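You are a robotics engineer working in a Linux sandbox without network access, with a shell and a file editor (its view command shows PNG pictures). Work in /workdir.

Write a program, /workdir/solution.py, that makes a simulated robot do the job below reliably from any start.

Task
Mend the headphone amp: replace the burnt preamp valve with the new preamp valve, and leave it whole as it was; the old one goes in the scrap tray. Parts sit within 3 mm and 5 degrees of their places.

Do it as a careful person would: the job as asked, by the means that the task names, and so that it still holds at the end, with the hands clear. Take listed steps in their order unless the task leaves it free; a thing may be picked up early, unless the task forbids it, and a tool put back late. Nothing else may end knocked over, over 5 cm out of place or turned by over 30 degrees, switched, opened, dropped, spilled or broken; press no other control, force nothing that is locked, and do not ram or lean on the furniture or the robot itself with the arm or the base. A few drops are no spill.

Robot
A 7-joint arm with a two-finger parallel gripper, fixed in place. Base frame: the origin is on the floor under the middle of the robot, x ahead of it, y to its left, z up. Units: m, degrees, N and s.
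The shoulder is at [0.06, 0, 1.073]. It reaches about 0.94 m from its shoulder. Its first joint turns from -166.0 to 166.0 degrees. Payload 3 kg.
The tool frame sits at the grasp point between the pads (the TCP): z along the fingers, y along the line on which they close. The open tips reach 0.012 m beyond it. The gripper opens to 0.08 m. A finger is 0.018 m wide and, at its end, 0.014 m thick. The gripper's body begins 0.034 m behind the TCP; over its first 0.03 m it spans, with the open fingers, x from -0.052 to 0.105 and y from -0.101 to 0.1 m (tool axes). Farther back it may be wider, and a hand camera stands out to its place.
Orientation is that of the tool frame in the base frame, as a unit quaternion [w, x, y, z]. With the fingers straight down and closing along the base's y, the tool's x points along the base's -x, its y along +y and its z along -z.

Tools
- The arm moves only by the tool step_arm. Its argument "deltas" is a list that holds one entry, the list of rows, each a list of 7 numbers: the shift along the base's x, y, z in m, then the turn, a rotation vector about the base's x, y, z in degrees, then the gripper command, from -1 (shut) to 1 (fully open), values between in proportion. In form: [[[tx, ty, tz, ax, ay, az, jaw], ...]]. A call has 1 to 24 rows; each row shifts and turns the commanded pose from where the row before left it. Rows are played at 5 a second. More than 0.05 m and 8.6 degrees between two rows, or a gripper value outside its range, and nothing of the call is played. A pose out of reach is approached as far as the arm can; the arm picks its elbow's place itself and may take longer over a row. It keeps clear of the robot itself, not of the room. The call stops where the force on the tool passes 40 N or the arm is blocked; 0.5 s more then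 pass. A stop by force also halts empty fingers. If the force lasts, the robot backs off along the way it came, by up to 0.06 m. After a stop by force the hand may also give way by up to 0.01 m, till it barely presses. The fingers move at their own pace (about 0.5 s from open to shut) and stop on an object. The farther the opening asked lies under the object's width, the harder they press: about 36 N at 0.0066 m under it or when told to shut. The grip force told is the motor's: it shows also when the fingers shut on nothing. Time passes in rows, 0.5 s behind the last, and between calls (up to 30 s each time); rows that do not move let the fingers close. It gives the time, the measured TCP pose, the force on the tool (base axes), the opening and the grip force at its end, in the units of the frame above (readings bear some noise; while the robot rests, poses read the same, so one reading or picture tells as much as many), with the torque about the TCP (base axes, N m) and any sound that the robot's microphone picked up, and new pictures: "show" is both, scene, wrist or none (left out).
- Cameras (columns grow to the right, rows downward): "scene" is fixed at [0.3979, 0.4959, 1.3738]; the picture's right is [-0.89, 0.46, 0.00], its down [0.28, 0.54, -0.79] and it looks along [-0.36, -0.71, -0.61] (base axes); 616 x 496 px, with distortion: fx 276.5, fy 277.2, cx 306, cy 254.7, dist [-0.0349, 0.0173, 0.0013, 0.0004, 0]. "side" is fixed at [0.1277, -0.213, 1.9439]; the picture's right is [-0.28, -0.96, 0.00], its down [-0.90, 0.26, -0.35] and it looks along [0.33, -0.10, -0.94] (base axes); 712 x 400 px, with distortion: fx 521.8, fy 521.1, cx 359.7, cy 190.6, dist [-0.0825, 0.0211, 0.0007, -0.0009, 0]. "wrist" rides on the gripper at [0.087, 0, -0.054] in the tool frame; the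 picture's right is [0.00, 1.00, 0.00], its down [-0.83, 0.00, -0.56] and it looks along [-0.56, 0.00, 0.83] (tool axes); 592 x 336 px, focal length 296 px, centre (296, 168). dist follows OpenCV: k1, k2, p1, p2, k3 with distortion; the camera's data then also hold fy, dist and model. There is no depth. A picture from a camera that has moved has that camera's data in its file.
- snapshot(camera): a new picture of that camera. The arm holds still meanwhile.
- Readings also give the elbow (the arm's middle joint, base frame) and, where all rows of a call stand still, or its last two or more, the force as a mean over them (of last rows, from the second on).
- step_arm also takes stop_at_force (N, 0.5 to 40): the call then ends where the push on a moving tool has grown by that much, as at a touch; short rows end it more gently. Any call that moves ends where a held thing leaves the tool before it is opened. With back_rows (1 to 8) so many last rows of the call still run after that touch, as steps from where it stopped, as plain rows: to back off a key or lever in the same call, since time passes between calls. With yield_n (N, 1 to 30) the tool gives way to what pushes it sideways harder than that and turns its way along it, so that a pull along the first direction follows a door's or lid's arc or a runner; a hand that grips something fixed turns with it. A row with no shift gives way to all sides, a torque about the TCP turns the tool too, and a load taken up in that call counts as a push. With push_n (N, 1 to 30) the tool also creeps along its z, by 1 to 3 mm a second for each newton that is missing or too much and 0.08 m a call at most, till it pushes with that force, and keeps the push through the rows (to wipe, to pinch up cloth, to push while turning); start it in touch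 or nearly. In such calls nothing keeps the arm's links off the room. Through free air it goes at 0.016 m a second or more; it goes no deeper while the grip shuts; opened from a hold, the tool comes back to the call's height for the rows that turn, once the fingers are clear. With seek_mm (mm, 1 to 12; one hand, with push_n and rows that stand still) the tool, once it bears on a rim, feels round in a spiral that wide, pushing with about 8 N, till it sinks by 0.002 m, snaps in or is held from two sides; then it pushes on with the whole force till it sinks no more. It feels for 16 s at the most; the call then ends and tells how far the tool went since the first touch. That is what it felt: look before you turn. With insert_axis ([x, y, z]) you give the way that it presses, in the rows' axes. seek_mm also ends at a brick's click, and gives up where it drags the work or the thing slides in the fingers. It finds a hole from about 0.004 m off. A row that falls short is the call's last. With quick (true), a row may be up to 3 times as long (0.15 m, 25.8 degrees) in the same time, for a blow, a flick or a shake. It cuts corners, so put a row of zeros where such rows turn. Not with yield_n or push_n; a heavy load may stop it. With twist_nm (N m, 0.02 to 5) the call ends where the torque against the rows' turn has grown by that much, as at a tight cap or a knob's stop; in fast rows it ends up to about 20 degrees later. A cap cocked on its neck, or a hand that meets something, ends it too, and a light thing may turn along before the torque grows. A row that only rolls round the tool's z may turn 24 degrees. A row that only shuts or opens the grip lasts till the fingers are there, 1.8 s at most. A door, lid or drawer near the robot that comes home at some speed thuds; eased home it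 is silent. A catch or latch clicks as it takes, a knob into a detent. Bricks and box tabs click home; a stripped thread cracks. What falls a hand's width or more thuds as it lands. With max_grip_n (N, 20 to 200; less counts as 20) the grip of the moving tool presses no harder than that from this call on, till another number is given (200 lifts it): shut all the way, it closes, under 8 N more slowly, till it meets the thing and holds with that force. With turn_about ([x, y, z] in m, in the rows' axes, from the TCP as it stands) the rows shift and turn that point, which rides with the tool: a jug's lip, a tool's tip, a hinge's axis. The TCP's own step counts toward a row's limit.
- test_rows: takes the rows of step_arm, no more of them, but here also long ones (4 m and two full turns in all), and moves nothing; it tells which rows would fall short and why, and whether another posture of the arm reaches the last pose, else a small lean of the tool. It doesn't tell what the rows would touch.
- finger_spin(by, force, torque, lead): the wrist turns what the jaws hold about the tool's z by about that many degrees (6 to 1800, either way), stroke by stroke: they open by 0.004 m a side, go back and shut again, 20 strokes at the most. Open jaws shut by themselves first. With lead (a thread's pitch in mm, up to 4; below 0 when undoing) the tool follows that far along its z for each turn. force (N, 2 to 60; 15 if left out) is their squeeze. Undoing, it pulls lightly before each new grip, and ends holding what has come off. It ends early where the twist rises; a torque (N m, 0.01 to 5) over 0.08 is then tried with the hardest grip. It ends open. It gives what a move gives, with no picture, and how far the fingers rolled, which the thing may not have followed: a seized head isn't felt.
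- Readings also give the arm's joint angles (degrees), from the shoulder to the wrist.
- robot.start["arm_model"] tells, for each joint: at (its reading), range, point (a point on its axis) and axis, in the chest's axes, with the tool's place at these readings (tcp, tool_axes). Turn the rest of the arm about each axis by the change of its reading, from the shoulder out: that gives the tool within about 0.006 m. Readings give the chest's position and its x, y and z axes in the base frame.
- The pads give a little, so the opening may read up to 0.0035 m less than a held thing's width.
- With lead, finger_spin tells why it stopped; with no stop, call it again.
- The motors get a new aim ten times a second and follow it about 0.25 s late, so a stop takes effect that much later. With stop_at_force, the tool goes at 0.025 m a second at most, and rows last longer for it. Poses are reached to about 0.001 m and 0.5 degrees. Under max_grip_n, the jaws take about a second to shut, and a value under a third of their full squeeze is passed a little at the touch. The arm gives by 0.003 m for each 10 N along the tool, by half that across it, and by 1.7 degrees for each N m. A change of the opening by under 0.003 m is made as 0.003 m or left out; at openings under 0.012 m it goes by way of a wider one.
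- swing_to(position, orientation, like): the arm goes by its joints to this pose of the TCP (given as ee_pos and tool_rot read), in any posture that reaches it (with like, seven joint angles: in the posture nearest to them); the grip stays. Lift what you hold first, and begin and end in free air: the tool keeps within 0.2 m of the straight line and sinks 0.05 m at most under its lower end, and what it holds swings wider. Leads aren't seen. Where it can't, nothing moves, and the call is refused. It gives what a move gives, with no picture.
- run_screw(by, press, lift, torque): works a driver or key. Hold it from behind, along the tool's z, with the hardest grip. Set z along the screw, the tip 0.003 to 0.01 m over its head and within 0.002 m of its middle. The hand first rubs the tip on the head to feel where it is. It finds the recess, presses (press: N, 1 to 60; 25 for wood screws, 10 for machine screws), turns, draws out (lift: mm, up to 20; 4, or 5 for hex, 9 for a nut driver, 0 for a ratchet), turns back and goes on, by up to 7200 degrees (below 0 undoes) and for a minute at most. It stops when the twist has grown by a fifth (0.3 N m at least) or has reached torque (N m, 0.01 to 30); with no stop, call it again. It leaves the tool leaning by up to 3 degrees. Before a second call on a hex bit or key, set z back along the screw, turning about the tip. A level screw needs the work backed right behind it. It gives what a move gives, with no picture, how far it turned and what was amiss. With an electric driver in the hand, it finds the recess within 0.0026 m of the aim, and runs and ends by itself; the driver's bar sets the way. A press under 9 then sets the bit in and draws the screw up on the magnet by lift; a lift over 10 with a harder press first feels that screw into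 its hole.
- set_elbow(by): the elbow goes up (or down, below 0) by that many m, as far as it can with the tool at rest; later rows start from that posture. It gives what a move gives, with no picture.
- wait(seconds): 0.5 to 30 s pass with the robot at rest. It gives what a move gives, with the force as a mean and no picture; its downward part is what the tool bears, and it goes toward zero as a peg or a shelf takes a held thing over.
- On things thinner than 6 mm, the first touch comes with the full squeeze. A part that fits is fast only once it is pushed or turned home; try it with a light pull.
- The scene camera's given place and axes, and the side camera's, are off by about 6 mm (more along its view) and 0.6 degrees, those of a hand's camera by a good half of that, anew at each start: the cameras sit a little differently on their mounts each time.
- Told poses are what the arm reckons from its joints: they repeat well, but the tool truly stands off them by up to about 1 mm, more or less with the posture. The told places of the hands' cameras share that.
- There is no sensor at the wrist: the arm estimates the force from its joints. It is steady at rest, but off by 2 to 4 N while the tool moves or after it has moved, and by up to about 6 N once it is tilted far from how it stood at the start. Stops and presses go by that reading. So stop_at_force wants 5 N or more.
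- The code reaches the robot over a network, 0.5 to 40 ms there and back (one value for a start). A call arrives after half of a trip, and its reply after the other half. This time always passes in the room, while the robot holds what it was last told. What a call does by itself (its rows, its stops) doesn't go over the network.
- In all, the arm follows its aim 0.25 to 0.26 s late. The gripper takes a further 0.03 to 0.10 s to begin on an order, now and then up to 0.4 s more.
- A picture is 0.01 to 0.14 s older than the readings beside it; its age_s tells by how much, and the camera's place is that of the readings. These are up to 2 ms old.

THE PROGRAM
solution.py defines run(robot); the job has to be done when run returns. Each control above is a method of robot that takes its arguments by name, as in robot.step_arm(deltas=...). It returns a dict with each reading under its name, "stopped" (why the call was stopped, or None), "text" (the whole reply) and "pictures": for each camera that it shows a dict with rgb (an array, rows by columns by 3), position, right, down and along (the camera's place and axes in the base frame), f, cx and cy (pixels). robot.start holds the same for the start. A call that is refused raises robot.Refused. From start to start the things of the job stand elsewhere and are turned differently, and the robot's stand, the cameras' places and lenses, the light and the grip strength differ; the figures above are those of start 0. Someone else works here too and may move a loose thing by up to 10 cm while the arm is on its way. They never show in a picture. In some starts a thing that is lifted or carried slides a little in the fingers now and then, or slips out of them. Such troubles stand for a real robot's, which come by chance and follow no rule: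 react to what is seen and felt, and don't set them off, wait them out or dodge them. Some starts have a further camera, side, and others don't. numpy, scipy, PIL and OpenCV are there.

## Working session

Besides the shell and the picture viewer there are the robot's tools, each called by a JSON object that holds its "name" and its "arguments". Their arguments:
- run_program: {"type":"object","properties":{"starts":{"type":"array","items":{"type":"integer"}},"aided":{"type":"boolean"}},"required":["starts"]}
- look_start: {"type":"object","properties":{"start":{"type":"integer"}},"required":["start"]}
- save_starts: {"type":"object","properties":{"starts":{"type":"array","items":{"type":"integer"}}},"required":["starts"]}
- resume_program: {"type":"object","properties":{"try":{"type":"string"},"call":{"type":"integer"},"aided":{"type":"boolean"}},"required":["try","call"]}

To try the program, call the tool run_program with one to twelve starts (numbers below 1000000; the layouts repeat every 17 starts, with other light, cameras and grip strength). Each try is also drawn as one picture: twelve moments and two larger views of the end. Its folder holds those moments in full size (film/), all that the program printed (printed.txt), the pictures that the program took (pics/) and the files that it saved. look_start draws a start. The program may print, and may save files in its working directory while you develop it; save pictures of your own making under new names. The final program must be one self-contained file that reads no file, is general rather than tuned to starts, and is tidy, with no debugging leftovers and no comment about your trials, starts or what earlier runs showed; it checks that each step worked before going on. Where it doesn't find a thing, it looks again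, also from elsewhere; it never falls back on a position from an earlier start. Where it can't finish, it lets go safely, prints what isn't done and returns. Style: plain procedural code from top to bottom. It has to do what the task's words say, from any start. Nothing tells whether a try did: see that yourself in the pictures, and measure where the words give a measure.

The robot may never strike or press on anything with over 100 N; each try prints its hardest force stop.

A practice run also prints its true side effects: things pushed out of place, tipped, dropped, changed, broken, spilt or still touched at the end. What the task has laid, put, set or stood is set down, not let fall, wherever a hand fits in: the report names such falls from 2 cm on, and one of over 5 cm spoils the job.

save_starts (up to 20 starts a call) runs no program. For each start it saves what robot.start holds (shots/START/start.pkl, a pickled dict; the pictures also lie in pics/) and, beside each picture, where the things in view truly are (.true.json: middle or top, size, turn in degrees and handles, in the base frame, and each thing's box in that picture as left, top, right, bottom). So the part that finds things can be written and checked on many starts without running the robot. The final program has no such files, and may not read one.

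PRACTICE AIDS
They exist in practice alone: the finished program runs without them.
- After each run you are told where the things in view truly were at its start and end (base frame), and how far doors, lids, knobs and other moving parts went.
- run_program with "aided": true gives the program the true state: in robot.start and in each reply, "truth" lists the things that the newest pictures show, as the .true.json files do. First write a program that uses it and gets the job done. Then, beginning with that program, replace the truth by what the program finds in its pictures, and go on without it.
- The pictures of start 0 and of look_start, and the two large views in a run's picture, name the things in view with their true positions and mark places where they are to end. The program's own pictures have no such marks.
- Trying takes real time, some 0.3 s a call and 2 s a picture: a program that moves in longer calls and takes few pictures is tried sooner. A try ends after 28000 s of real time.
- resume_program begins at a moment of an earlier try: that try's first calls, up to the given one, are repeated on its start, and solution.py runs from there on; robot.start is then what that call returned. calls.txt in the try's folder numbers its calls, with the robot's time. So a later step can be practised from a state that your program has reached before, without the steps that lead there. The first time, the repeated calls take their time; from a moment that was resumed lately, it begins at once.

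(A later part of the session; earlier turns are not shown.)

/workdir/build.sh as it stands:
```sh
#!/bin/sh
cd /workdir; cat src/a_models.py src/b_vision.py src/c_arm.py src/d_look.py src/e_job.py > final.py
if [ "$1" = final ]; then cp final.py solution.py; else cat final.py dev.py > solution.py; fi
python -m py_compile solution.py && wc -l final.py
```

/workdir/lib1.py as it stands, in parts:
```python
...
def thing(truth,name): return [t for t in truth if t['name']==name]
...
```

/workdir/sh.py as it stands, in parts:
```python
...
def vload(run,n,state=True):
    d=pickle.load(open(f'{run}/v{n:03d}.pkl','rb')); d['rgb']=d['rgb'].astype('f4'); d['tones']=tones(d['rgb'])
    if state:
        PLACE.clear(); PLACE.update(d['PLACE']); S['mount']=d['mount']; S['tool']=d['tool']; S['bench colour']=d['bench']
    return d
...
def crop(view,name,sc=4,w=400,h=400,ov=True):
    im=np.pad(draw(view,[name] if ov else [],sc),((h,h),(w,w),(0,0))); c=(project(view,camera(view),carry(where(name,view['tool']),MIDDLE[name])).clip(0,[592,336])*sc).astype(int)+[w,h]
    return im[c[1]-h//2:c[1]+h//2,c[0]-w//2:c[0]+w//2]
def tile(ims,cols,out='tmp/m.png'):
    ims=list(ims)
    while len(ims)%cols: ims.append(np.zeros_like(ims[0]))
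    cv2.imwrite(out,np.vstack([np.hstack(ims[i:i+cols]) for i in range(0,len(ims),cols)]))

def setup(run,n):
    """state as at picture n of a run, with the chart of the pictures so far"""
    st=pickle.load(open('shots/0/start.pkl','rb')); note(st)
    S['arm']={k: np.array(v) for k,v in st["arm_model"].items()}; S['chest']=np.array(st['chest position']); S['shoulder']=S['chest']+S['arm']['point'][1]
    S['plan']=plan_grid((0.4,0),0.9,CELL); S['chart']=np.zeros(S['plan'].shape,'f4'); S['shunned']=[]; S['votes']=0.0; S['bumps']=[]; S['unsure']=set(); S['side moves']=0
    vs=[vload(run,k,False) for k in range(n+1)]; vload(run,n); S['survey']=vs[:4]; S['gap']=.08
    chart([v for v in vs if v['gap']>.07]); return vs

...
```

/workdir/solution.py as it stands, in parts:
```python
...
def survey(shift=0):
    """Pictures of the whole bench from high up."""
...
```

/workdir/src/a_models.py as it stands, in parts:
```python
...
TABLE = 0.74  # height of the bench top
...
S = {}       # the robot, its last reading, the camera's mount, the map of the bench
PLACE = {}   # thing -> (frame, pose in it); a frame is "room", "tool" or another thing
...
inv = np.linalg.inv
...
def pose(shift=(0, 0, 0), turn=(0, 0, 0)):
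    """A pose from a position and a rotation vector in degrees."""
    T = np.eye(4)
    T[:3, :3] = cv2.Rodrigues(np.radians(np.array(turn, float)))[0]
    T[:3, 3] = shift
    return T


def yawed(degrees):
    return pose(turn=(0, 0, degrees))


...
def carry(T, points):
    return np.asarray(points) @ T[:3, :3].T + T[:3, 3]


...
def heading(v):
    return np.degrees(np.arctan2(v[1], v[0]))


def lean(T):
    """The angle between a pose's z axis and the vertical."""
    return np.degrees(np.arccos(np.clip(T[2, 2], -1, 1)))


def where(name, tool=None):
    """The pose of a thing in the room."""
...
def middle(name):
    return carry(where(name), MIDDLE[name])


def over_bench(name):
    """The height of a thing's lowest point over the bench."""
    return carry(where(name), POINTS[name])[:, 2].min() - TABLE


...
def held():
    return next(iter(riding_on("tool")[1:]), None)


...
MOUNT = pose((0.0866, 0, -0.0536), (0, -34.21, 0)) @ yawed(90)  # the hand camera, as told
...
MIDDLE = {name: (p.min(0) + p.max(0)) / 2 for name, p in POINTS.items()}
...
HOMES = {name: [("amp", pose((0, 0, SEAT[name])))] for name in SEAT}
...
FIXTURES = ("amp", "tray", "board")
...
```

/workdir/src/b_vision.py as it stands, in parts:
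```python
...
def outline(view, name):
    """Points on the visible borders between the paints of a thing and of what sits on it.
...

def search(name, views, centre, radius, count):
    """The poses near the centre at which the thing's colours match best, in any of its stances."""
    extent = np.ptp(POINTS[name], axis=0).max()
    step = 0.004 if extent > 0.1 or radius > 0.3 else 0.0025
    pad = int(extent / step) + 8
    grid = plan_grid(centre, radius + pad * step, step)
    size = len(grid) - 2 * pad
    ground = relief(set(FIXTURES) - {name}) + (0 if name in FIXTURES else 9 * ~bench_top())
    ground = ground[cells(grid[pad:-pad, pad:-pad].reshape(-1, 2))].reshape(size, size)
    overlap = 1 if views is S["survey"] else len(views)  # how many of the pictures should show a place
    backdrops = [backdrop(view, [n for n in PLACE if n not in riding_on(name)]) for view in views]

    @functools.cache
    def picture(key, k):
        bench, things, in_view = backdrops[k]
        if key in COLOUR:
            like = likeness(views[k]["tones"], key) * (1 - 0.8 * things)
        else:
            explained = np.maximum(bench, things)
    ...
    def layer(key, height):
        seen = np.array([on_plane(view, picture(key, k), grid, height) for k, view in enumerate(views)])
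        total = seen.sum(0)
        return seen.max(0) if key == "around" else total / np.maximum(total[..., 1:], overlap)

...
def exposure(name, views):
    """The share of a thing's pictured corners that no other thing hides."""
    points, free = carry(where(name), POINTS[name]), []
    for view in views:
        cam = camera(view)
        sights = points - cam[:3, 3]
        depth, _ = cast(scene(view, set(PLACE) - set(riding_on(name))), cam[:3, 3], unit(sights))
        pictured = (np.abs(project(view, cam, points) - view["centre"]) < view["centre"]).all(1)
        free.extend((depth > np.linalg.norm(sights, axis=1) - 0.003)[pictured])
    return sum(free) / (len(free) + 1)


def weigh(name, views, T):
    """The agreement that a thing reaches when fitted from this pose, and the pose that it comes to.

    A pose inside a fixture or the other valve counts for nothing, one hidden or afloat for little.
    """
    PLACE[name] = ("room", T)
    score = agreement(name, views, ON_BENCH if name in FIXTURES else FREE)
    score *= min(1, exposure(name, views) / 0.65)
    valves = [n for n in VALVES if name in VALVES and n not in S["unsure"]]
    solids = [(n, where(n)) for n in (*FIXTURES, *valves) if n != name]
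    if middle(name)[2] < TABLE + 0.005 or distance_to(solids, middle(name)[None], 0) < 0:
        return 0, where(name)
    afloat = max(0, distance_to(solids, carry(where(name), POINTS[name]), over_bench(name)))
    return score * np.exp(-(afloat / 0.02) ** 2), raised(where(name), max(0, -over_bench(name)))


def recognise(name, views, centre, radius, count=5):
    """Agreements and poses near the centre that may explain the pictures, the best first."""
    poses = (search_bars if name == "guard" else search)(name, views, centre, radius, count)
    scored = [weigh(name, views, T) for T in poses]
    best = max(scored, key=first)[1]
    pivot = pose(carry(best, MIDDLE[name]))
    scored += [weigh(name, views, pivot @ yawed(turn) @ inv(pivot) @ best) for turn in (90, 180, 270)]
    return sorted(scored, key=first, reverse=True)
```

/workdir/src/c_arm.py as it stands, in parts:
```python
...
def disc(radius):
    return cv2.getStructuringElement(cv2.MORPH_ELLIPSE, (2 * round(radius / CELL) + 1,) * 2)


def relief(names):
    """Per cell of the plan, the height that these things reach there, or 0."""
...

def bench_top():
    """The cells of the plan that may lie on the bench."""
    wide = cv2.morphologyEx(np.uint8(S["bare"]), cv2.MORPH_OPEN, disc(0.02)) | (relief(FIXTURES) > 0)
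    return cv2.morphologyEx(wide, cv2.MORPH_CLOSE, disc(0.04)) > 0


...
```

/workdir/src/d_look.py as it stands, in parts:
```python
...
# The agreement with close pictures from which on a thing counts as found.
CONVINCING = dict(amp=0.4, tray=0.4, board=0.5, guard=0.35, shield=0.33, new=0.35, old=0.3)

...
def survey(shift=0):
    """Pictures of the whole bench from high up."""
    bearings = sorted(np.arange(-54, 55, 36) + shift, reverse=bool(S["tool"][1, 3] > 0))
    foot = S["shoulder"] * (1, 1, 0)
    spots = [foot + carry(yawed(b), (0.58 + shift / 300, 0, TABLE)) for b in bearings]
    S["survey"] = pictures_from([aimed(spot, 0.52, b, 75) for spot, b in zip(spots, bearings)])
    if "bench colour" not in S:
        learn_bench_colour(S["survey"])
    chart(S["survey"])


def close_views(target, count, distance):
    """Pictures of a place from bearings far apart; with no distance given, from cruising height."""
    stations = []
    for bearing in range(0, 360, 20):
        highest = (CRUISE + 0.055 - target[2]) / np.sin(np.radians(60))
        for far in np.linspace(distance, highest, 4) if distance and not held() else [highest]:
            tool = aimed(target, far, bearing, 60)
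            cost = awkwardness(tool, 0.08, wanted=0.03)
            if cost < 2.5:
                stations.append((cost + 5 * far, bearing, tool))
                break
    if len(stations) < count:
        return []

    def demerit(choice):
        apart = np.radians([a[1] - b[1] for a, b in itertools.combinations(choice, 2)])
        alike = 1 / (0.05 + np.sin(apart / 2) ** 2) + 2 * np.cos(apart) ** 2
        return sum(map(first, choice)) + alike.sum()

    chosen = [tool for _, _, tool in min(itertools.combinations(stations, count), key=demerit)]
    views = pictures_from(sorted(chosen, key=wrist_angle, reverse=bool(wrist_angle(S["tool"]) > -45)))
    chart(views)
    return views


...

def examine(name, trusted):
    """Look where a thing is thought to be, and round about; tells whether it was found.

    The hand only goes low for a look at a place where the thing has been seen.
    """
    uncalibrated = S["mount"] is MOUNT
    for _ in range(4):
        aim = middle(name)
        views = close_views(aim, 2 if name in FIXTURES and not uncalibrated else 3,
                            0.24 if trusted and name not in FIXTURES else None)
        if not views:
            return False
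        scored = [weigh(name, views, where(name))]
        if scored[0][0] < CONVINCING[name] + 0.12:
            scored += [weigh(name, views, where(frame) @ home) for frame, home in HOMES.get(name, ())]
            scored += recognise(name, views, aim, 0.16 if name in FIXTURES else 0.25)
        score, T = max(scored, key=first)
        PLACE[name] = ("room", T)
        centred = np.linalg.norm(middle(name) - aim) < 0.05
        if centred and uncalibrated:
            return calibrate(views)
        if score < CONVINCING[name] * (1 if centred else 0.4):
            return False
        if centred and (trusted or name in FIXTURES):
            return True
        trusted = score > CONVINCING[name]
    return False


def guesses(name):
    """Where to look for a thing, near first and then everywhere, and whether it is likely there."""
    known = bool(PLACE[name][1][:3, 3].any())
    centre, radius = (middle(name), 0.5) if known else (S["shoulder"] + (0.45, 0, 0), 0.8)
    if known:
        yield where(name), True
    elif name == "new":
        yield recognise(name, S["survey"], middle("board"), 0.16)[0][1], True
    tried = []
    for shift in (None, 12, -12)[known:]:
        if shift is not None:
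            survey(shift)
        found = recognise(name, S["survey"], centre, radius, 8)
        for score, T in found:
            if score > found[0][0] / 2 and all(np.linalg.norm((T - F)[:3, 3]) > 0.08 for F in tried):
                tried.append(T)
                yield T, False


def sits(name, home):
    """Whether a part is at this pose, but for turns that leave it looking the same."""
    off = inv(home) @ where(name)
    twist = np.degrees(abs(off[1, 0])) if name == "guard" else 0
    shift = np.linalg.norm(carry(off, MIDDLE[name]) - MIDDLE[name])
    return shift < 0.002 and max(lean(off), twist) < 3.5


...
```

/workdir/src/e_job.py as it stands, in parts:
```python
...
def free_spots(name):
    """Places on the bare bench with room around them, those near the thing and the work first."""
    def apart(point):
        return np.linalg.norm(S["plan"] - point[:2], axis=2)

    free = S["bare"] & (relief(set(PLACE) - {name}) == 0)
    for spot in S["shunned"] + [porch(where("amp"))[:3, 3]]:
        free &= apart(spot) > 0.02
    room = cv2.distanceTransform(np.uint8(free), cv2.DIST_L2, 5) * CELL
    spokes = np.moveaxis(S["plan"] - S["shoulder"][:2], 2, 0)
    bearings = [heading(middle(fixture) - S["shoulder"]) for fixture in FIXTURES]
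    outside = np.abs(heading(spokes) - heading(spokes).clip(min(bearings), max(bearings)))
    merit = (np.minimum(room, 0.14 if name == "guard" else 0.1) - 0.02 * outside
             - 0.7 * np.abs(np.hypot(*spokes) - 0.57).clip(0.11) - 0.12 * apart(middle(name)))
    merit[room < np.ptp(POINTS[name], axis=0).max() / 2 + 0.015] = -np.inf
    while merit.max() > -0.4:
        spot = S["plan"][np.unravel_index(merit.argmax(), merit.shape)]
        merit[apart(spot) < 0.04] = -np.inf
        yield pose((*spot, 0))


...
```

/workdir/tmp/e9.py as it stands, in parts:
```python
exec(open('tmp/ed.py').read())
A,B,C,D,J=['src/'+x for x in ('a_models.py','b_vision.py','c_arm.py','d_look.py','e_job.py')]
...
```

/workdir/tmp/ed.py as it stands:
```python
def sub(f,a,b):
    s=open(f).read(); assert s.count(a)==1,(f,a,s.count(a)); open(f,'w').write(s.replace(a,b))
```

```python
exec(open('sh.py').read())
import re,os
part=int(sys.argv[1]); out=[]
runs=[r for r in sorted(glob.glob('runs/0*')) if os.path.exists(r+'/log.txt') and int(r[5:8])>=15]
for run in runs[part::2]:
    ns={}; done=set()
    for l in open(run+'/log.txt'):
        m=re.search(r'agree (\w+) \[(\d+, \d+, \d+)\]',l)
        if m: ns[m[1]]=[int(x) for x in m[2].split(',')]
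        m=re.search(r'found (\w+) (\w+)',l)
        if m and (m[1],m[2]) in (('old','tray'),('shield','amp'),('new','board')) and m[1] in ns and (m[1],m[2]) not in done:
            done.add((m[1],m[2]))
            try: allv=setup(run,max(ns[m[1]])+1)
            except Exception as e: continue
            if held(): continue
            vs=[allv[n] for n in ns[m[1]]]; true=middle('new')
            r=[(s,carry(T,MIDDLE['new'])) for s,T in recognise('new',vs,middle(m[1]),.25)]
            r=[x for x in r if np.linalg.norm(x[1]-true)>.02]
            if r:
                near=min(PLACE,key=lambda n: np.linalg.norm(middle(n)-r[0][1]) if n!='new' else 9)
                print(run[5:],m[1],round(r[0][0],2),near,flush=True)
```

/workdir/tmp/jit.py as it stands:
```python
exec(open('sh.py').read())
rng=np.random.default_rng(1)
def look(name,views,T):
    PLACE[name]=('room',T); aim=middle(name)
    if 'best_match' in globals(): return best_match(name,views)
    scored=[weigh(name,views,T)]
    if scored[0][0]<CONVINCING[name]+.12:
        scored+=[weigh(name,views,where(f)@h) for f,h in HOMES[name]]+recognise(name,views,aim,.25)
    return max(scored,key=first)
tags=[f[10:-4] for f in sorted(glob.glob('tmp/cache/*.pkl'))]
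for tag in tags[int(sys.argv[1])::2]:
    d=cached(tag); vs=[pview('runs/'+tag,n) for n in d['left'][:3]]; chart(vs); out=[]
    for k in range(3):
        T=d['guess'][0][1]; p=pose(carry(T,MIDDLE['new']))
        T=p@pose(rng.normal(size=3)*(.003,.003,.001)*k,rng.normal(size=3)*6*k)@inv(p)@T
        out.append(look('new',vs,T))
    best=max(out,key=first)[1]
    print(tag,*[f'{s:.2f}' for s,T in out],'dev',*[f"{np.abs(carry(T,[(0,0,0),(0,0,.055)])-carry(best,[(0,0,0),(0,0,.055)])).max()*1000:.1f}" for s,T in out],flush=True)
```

View /workdir/tmp/s64.png

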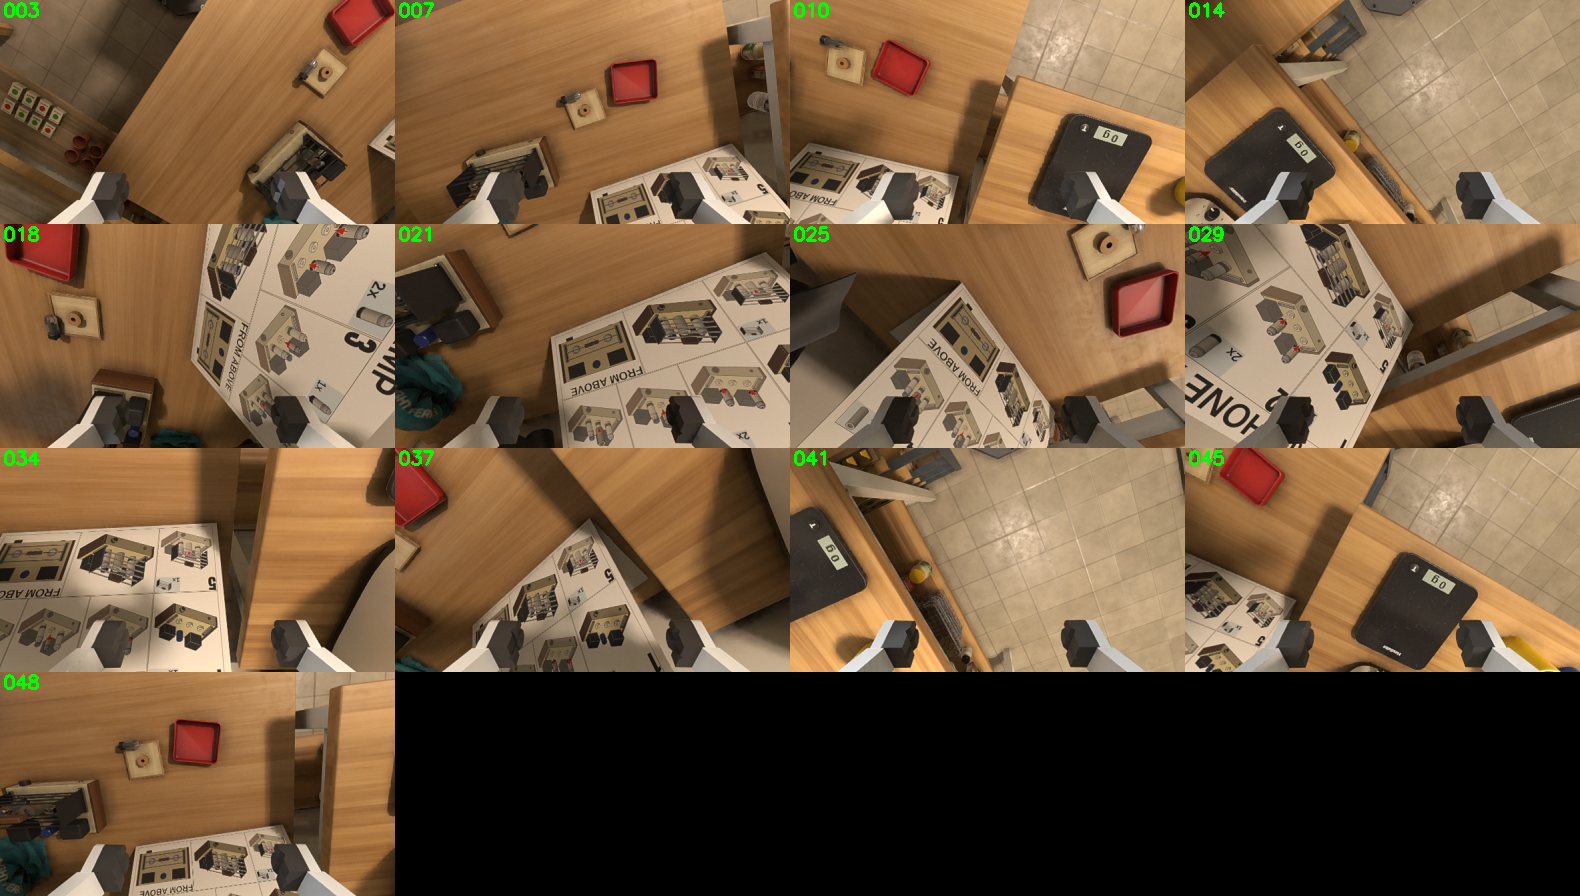

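```bash
cd /workdir && cp -r src src_bak27 && cp final.py final_v3.py && python - <<'E'
exec(open('tmp/ed.py').read())
sub('src/b_vision.py','''def recognise(name, views, centre, radius, count=5):''','''def polish(name, views, score, T):
    """The best agreement and pose among a fit and new fits from that pose turned a little each way."""
    for turn in np.kron(np.eye(3)[::-1], [[10], [-10]]) if name not in FIXTURES else ():
        score, T = max((score, T), weigh(name, views, turned(name, T, turn)), key=first)
    return score, T


def recognise(name, views, centre, radius, count=5):''')
sub('src/b_vision.py','''    pivot = pose(carry(best, MIDDLE[name]))
    scored += [weigh(name, views, pivot @ yawed(turn) @ inv(pivot) @ best) for turn in (90, 180, 270)]
''','''    scored += [weigh(name, views, turned(name, best, (0, 0, turn))) for turn in (90, 180, 270)]
''')
sub('src/a_models.py','''def over_bench(name):''','''def turned(name, T, turn):
    """A thing's pose after a turn about its middle."""
    pivot = pose(carry(T, MIDDLE[name]))
    return pivot @ pose(turn=turn) @ inv(pivot) @ T


def over_bench(name):''')
sub('src/d_look.py','''def examine(name, trusted):''','''def best_match(name, views):
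    """The best agreement and pose of a thing where it is thought to be or, if that is poor, nearby."""
    aim = middle(name)
    best = polish(name, views, *weigh(name, views, where(name)))
    if best[0] < CONVINCING[name] + 0.15:
        rivals = [weigh(name, views, where(frame) @ home) for frame, home in HOMES.get(name, ())]
        rivals += recognise(name, views, aim, 0.16 if name in FIXTURES else 0.25)
        best = max(best, polish(name, views, *max(rivals, key=first)), key=first)
    return best


def examine(name, trusted):''')
sub('src/d_look.py','''        scored = [weigh(name, views, where(name))]
        if scored[0][0] < CONVINCING[name] + 0.12:
            scored += [weigh(name, views, where(frame) @ home) for frame, home in HOMES.get(name, ())]
            scored += recognise(name, views, aim, 0.16 if name in FIXTURES else 0.25)
        score, T = max(scored, key=first)
''','''        score, T = best_match(name, views)
''')
# survey and guesses
sub('src/d_look.py','np.arange(-54, 55, 36) + shift','np.arange(-54, 55, 27) + shift')
sub('src/d_look.py','(0.58 + shift / 300, 0, TABLE)','(0.65 - shift / 300, 0, TABLE)')
sub('src/d_look.py','for shift in (None, 12, -12)[known:]:','for shift in (None, 9, -9)[known:]:')
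sub('src/d_look.py','''        found = recognise(name, S["survey"], centre, radius, 8)
        for score, T in found:
            if score > found[0][0] / 2 and all(np.linalg.norm((T - F)[:3, 3]) > 0.08 for F in tried):
''','''        found = recognise(name, S["survey"], centre, radius, 8)
        least = 0.7 * max(found[0][0], CONVINCING[name] * (name in FIXTURES))
        for score, T in found:
            if score > least and all(np.linalg.norm((T - F)[:3, 3]) > 0.08 for F in tried):
''')
sub('src/d_look.py','''            if cost < 2.5:
''','''            if cost < 2.5 and beside_work((tool @ MOUNT)[:3, 3]) < 0.28:
''')
sub('src/c_arm.py','''def bench_top():
    """The cells of the plan that may lie on the bench."""
    wide = cv2.morphologyEx(np.uint8(S["bare"]), cv2.MORPH_OPEN, disc(0.02)) | (relief(FIXTURES) > 0)
    return cv2.morphologyEx(wide, cv2.MORPH_CLOSE, disc(0.04)) > 0
''','''def beside_work(points):
    """How far points lie outside the sector, seen from the shoulder, in which the fixtures stand."""
    spokes = np.moveaxis(points[..., :2] - S["shoulder"][:2], -1, 0)
    bearings = [heading(middle(fixture) - S["shoulder"]) for fixture in FIXTURES]
    outside = heading(spokes) - np.clip(heading(spokes), min(bearings), max(bearings))
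    return np.hypot(*spokes) * np.radians(np.abs(outside))


def bench_top():
    """The cells of the plan that may lie on the bench, and not on furniture next to it."""
    wide = cv2.morphologyEx(np.uint8(S["bare"]), cv2.MORPH_OPEN, disc(0.02)) | (relief(FIXTURES) > 0)
    return (cv2.morphologyEx(wide, cv2.MORPH_CLOSE, disc(0.04)) > 0) & (beside_work(S["plan"]) < 0.28)
''')
sub('src/e_job.py','''    spokes = np.moveaxis(S["plan"] - S["shoulder"][:2], 2, 0)
    bearings = [heading(middle(fixture) - S["shoulder"]) for fixture in FIXTURES]
    outside = np.abs(heading(spokes) - heading(spokes).clip(min(bearings), max(bearings)))
    merit = (np.minimum(room, 0.14 if name == "guard" else 0.1) - 0.02 * outside
             - 0.7 * np.abs(np.hypot(*spokes) - 0.57).clip(0.11) - 0.12 * apart(middle(name)))
''','''    merit = (np.minimum(room, 0.14 if name == "guard" else 0.1) - 2 * beside_work(S["plan"])
             - 0.7 * np.abs(apart(S["shoulder"]) - 0.57).clip(0.11) - 0.12 * apart(middle(name)))
''')
E
./build.sh final; awk 'length>104' final.py; rm tmp/cache/025_start47.pkl; (OMP_NUM_THREADS=1 python tmp/jit.py 0 > tmp/j0.txt 2>&1 & OMP_NUM_THREADS=1 python tmp/jit.py 1 > tmp/j1.txt 2>&1; wait); cat tmp/j0.txt tmp/j1.txt | awk '{m=$2; if($3<m)m=$3; if($4<m)m=$4; if(m<0.47||$6>2||$7>2||$8>2) print}'
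```

```text
1590 final.py
025_start41 0.47 0.47 0.46 dev 0.0 0.8 0.3
026_start58 0.45 0.45 0.46 dev 0.4 0.2 0.0
020_start32 0.46 0.46 0.46 dev 0.1 0.0 0.1
```

```bash
cd /workdir && cat > tmp/pol.py <<'E'
exec(open('sh.py').read())
import re,os
TN=dict(guard='valve guard',shield='valve shield',new='new preamp valve',old='burnt preamp valve')
res={}; S['unsure']=set()
for run in sorted(glob.glob('runs/0*')):
    if not os.path.exists(run+'/log.txt') or int(run[5:8])<15: continue
    ns={}
    for l in open(run+'/log.txt'):
        m=re.search(r'agree (\w+) \[(\d+, \d+, \d+)\]',l)
        if m: ns[m[1]]=[int(x) for x in m[2].split(',')]
        m=re.search(r'found (\w+) (\w+) .*lean ([\d.]+)',l)
        if m and m[1] in ns and m[1] in TN:
            n=m[1]
            try: vs=[vload(run,k,False) for k in ns[n]]; vload(run,max(ns.pop(n))+1)
            except Exception: continue
            tr=[t for v in vs for t in v.get('truth') or [] if t['name']==TN[n]]
            if PLACE[n][0]=='tool' or not tr: continue
            c=(0,0,dict(guard=.0555,shield=.033).get(n,.03)); T=where(n)
            if np.linalg.norm(carry(T,c)-tr[-1]['centre'])>.02: continue
            a=weigh(n,vs,T); b=polish(n,vs,*a); row=[]
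            for s,F in (a,b): row+=[s,np.linalg.norm(carry(F,c)-tr[-1]['centre'])*1000,abs(lean(F)-tr[-1]['tilt'])]
            if m[2] in ('amp','board'):
                PLACE[n]=('room',b[1]); 
                if not sits(n,T): print('no longer sits',run,n,m[2],np.round(row,2))
            res.setdefault((n,m[2],float(m[3])>30),[]).append(row)
for k,v in sorted(res.items()):
    a=np.array(v); print(k,len(v))
    for j in (0,3): print('    score',np.percentile(a[:,j],[0,50]),'err',np.percentile(a[:,j+1],[50,90,100]),'tilt',np.percentile(a[:,j+2],[50,90,100]))
E
sed -i 's/r=\[(s,carry(T,MIDDLE\[.new.\])) for s,T in recognise(\(.*\))\]/r=[(s,T) for s,T in recognise(\1) if np.linalg.norm(carry(T,MIDDLE["new"])-true)>.03][:1]; r=[polish("new",vs,*x) for x in r]; r=[(s,carry(T,MIDDLE["new"])) for s,T in r]/' tmp/ghost.py; sed -i 's/runs\[part::2\]/runs/' tmp/ghost.py
(OMP_NUM_THREADS=1 timeout 570 python tmp/pol.py > tmp/p0.txt 2>&1 & OMP_NUM_THREADS=1 timeout 570 python tmp/ghost.py 1 > tmp/g1.txt 2>&1; wait); cat tmp/p0.txt; wc -l tmp/g1.txt; sort -k3 -n -r tmp/g1.txt | head -8
```

```text
('guard', 'amp', False) 1
    score [0.61 0.61] err [0.98 0.98 0.98] tilt [0.05 0.05 0.05]
    score [0.61 0.61] err [0.98 0.98 0.98] tilt [0.05 0.05 0.05]
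('guard', 'room', False) 16
    score [0.59 0.63] err [1.06 1.33 1.38] tilt [0.11 0.18 0.3 ]
    score [0.59 0.63] err [1.06 1.33 1.38] tilt [0.11 0.18 0.3 ]
('guard', 'room', True) 9
    score [0.45 0.6 ] err [ 0.61 11.36 13.32] tilt [0.1  0.18 0.22]
    score [0.57 0.62] err [0.53 1.16 1.57] tilt [0.14 0.2  0.23]
('new', 'amp', False) 22
    score [0.59 0.68] err [0.76 1.13 1.6 ] tilt [0.37 0.68 1.04]
    score [0.59 0.68] err [0.76 1.12 1.61] tilt [0.35 0.71 0.99]
('new', 'board', False) 32
    score [0.4  0.48] err [0.74 1.05 1.26] tilt [0.32 0.45 0.73]
    score [0.42 0.48] err [0.73 1.07 1.27] tilt [0.34 0.54 0.59]
('new', 'room', False) 4
    score [0.47 0.48] err [0.96 1.22 1.32] tilt [0.27 0.4  0.43]
    score [0.48 0.48] err [0.95 1.22 1.31] tilt [0.29 0.39 0.42]
('new', 'room', True) 71
    score [0.42 0.56] err [0.85 1.34 2.16] tilt [0.33 0.98 1.86]
    score [0.43 0.57] err [0.83 1.38 1.6 ] tilt [0.39 0.96 2.25]
('old', 'room', False) 2
    score [0.43 0.5 ] err [0.91 1.39 1.51] tilt [0.65 0.82 0.87]
    score [0.45 0.52] err [1.2  1.8  1.94] tilt [1.27 1.42 1.46]
('old', 'room', True) 22
    score [0.58 0.69] err [0.99 1.85 2.15] tilt [0.48 0.96 1.69]
    score [0.59 0.7 ] err [1.07 1.72 2.1 ] tilt [0.44 1.17 1.66]
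('old', 'tray', True) 23
    score [0.52 0.58] err [0.85 1.39 1.48] tilt [0.82 1.33 1.57]
    score [0.52 0.59] err [0.86 1.37 1.45] tilt [0.83 1.34 1.63]
('shield', 'amp', False) 20
    score [0.5  0.57] err [0.57 1.42 1.73] tilt [0.12 0.22 0.47]
    score [0.5  0.57] err [0.57 1.42 1.75] tilt [0.12 0.17 0.47]
('shield', 'room', False) 27
    score [0.57 0.64] err [0.55 1.18 1.77] tilt [0.18 0.3  0.41]
    score [0.57 0.64] err [0.55 1.17 1.77] tilt [0.18 0.3  0.41]
('shield', 'room', True) 40
    score [0.5  0.59] err [0.71 1.22 1.9 ] tilt [0.21 0.96 1.16]
    score [0.52 0.6 ] err [0.74 1.21 1.77] tilt [0.22 0.99 1.19]
68 tmp/g1.txt
022_start3 old 0.4 old
023_start6 old 0.36 old
016_start6 new 0.36 amp
023_start6 shield 0.35 amp
021_start28 new 0.35 amp
017_start15 shield 0.34 amp
022_start5 shield 0.33 amp
022_start5 old 0.33 old
```

```bash
cd /workdir && cat runs/01[5-9]*/log.txt runs/02*/log.txt 2>/dev/null | python -c "
import sys,re,numpy as np
R={}
for l in sys.stdin:
    m=re.search(r'agree (\w+) \[(\d+)\] ([\d.]+) col',l)
    if m: R.setdefault(m[1],[]).append(float(m[3]))
for k,v in R.items(): print(k,len(v),sorted(v)[:9])
"; cat > tmp/ghost2.py <<'E'
exec(open('sh.py').read())
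import re,os
name=sys.argv[1]
runs=[r for r in sorted(glob.glob('runs/0*')) if os.path.exists(r+'/log.txt') and int(r[5:8])>=16]
for run in runs:
    ns={}; done=set()
    for l in open(run+'/log.txt'):
        m=re.search(r'agree (\w+) \[(\d+, \d+, \d+)\]',l)
        if m: ns[m[1]]=[int(x) for x in m[2].split(',')]
        m=re.search(r'found (\w+) (\w+)',l)
        if m and (m[1],m[2]) in (('old','tray'),('new','amp')) and m[1] in ns and (m[1],m[2]) not in done:
            done.add((m[1],m[2]))
            try: allv=setup(run,max(ns[m[1]])+1)
            except Exception as e: continue
            if held(): continue
            vs=[allv[n] for n in ns[m[1]]]; true=middle(name); S['unsure']={name}
            r=[polish(name,vs,s,T) for s,T in [x for x in recognise(name,vs,middle(m[1]),.25) if np.linalg.norm(carry(x[1],MIDDLE[name])-true)>.04][:1]]
            r=[(s,carry(T,MIDDLE[name])) for s,T in r]; r=[x for x in r if np.linalg.norm(x[1]-true)>.04]
            if r: print(name,run[5:],m[1],round(r[0][0],2),min(PLACE,key=lambda n: np.linalg.norm(middle(n)-r[0][1]) if n!=name else 9),flush=True)
E
(OMP_NUM_THREADS=1 timeout 560 python tmp/ghost2.py shield > tmp/g0.txt 2>&1 & OMP_NUM_THREADS=1 timeout 560 python tmp/ghost2.py old > tmp/g1.txt 2>&1; wait); for f in tmp/g0.txt tmp/g1.txt; do wc -l $f; sort -k4 -n -r $f | head -4; done
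```

```text
new 66 [0.31, 0.35, 0.38, 0.4, 0.4, 0.4, 0.43, 0.44, 0.44]
board 65 [0.11, 0.43, 0.59, 0.61, 0.62, 0.63, 0.65, 0.66, 0.66]
amp 197 [0.45, 0.46, 0.51, 0.55, 0.56, 0.56, 0.56, 0.56, 0.57]
shield 62 [0.0, 0.0, 0.0, 0.0, 0.0, 0.3, 0.32, 0.32, 0.32]
guard 46 [0.01, 0.05, 0.28, 0.29, 0.35, 0.52, 0.52, 0.53, 0.54]
tray 22 [0.51, 0.54, 0.55, 0.57, 0.59, 0.59, 0.62, 0.62, 0.62]
old 11 [0.5, 0.6, 0.6, 0.65, 0.67, 0.67, 0.68, 0.68, 0.72]
43 tmp/g0.txt
shield 023_start3 new 0.5 guard
shield 021_start28 new 0.43 board
shield 018_start2 new 0.41 guard
shield 022_start13 new 0.38 board
43 tmp/g1.txt
old 023_start3 old 0.41 tray
old 022_start3 old 0.4 tray
old 016_start6 old 0.4 tray
old 016_start1 old 0.38 tray
```

```bash
cd /workdir && cat > tmp/ghost3.py <<'E'
exec(open('sh.py').read())
import re
ims=[]
for name,run,ev in (('shield','023_start3',('new','amp')),('shield','021_start28',('new','amp')),('shield','018_start2',('new','amp')),('old','023_start3',('old','tray')),('old','016_start6',('old','tray'))):
    run='runs/'+run; ns={}
    for l in open(run+'/log.txt'):
        m=re.search(r'agree (\w+) \[(\d+, \d+, \d+)\]',l)
        if m: ns[m[1]]=[int(x) for x in m[2].split(',')]
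        m=re.search(r'found (\w+) (\w+)',l)
        if m and (m[1],m[2])==ev: break
    allv=setup(run,max(ns[ev[0]])+1); vs=[allv[n] for n in ns[ev[0]]]; true=middle(name); S['unsure']={name}
    a=[x for x in recognise(name,vs,middle(ev[0]),.25) if np.linalg.norm(carry(x[1],MIDDLE[name])-true)>.04][0]
    s,T=polish(name,vs,*a); PLACE[name]=('room',T)
    def cnt(v):
        try: return len(outline(v,name)[0])
        except Exception: return 0
    print(name,run,round(a[0],2),round(s,2),round(lean(T)),[cnt(v) for v in vs],'from aim',np.linalg.norm(middle(name)-middle(ev[0])).round(2) if name!=ev[0] else np.linalg.norm(middle(name)-true).round(2))
    ims.append(np.hstack([crop(v,name,2,200,160) for v in vs]))
tile(ims,2)
E
OMP_NUM_THREADS=1 python tmp/ghost3.py
```

```text
shield runs/023_start3 0.5 0.5 90 [106, 0, 38] from aim 0.28
shield runs/021_start28 0.32 0.43 13 [0, 67, 46] from aim 0.36
shield runs/018_start2 0.4 0.41 95 [133, 0, 138] from aim 0.23
old runs/023_start3 0.24 0.41 108 [50, 109, 0] from aim 0.26
old runs/016_start6 0.39 0.4 85 [0, 56, 110] from aim 0.24
```

View /workdir/tmp/m.png

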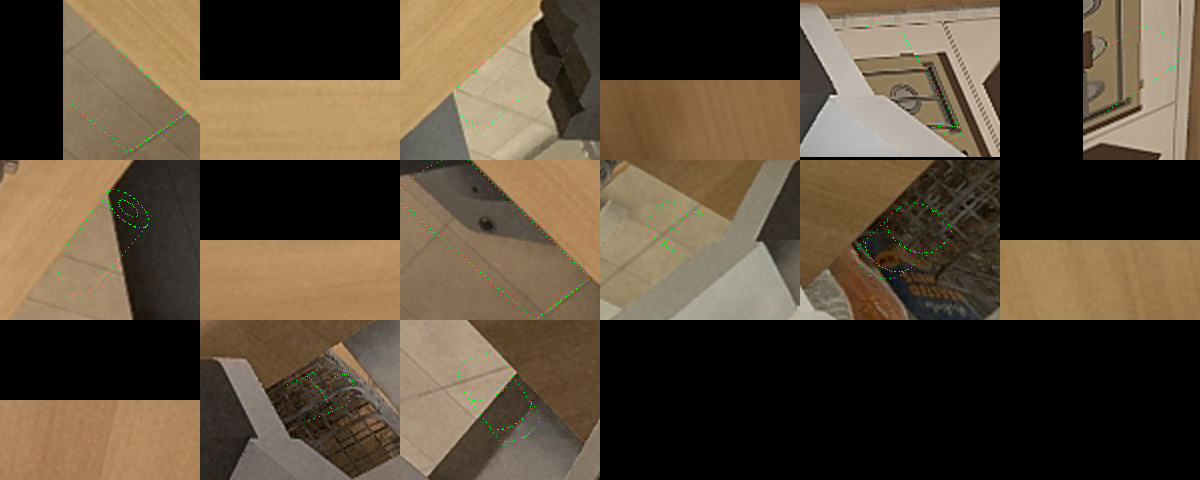

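```bash
cd /workdir && python - <<'E'
exec(open('tmp/ed.py').read())
sub('src/b_vision.py','''    overlap = 1 if views is S["survey"] else len(views)  # how many of the pictures should show a place
''','')
sub('src/b_vision.py','np.maximum(total[..., 1:], overlap)','np.maximum(total[..., 1:], overlap(views))')
sub('src/b_vision.py','''def search(name, views, centre, radius, count):''','''def overlap(views):
    """How many of these pictures should show a place."""
    return 1 if views is S["survey"] else len(views)


def search(name, views, centre, radius, count):''')
sub('src/b_vision.py','''    """The share of a thing's pictured corners that no other thing hides."""''','''    """The share of a thing's corners that the pictures show, hidden by no other thing."""''')
sub('src/b_vision.py','return sum(free) / (len(free) + 1)','return sum(free) / max(len(free), overlap(views) * len(points))')
sub('src/b_vision.py','score *= min(1, exposure(name, views) / 0.65)','score *= min(1, exposure(name, views) / 0.7)')
sub('src/d_look.py','new=0.35','new=0.37')
E
./build.sh final; awk 'length>104' final.py; sed -i 's/^res={}; S\[.unsure.\]=set()/res={}; S["unsure"]=set(); S["survey"]=None/' tmp/pol.py
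(OMP_NUM_THREADS=1 timeout 570 python tmp/pol.py > tmp/p0.txt 2>&1 & OMP_NUM_THREADS=1 timeout 570 python tmp/ghost2.py shield > tmp/g0.txt 2>&1; wait); awk 'NR%3!=2' tmp/p0.txt | paste - - | cut -c1-75; sort -k4 -n -r tmp/g0.txt | head -4
```

```text
1594 final.py
('guard', 'amp', False) 1	    score [0.61 0.61] err [0.98 0.98 0.98] tilt [
('guard', 'room', False) 16	    score [0.59 0.63] err [1.06 1.33 1.38] tilt
('guard', 'room', True) 9	    score [0.57 0.62] err [0.53 1.16 1.57] tilt [
('new', 'amp', False) 22	    score [0.59 0.68] err [0.76 1.12 1.61] tilt [0
('new', 'board', False) 32	    score [0.42 0.48] err [0.73 1.07 1.27] tilt 
('new', 'room', False) 4	    score [0.48 0.48] err [0.95 1.22 1.31] tilt [0
('new', 'room', True) 71	    score [0.43 0.57] err [0.83 1.38 1.6 ] tilt [0
('old', 'room', False) 2	    score [0.45 0.52] err [1.2  1.8  1.94] tilt [1
('old', 'room', True) 22	    score [0.59 0.7 ] err [1.07 1.72 2.1 ] tilt [0
('old', 'tray', True) 23	    score [0.52 0.59] err [0.86 1.37 1.45] tilt [0
('shield', 'amp', False) 20	    score [0.5  0.57] err [0.57 1.42 1.75] tilt
('shield', 'room', False) 27	    score [0.57 0.64] err [0.55 1.17 1.77] til
('shield', 'room', True) 40	    score [0.52 0.6 ] err [0.74 1.21 1.77] tilt
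shield 018_start2 new 0.39 guard
shield 023_start15 new 0.31 amp
shield 022_start13 new 0.29 amp
shield 016_start11 new 0.28 board
```

```bash
cd /workdir && cat final.py > solution.py && cat >> solution.py <<'E'

def locate(name):
    survey(9); survey(-9)
    raise SystemError
_run = run
def run(robot):
    try: _run(robot)
    except SystemError: pass
E
```

```text
(no output)
```

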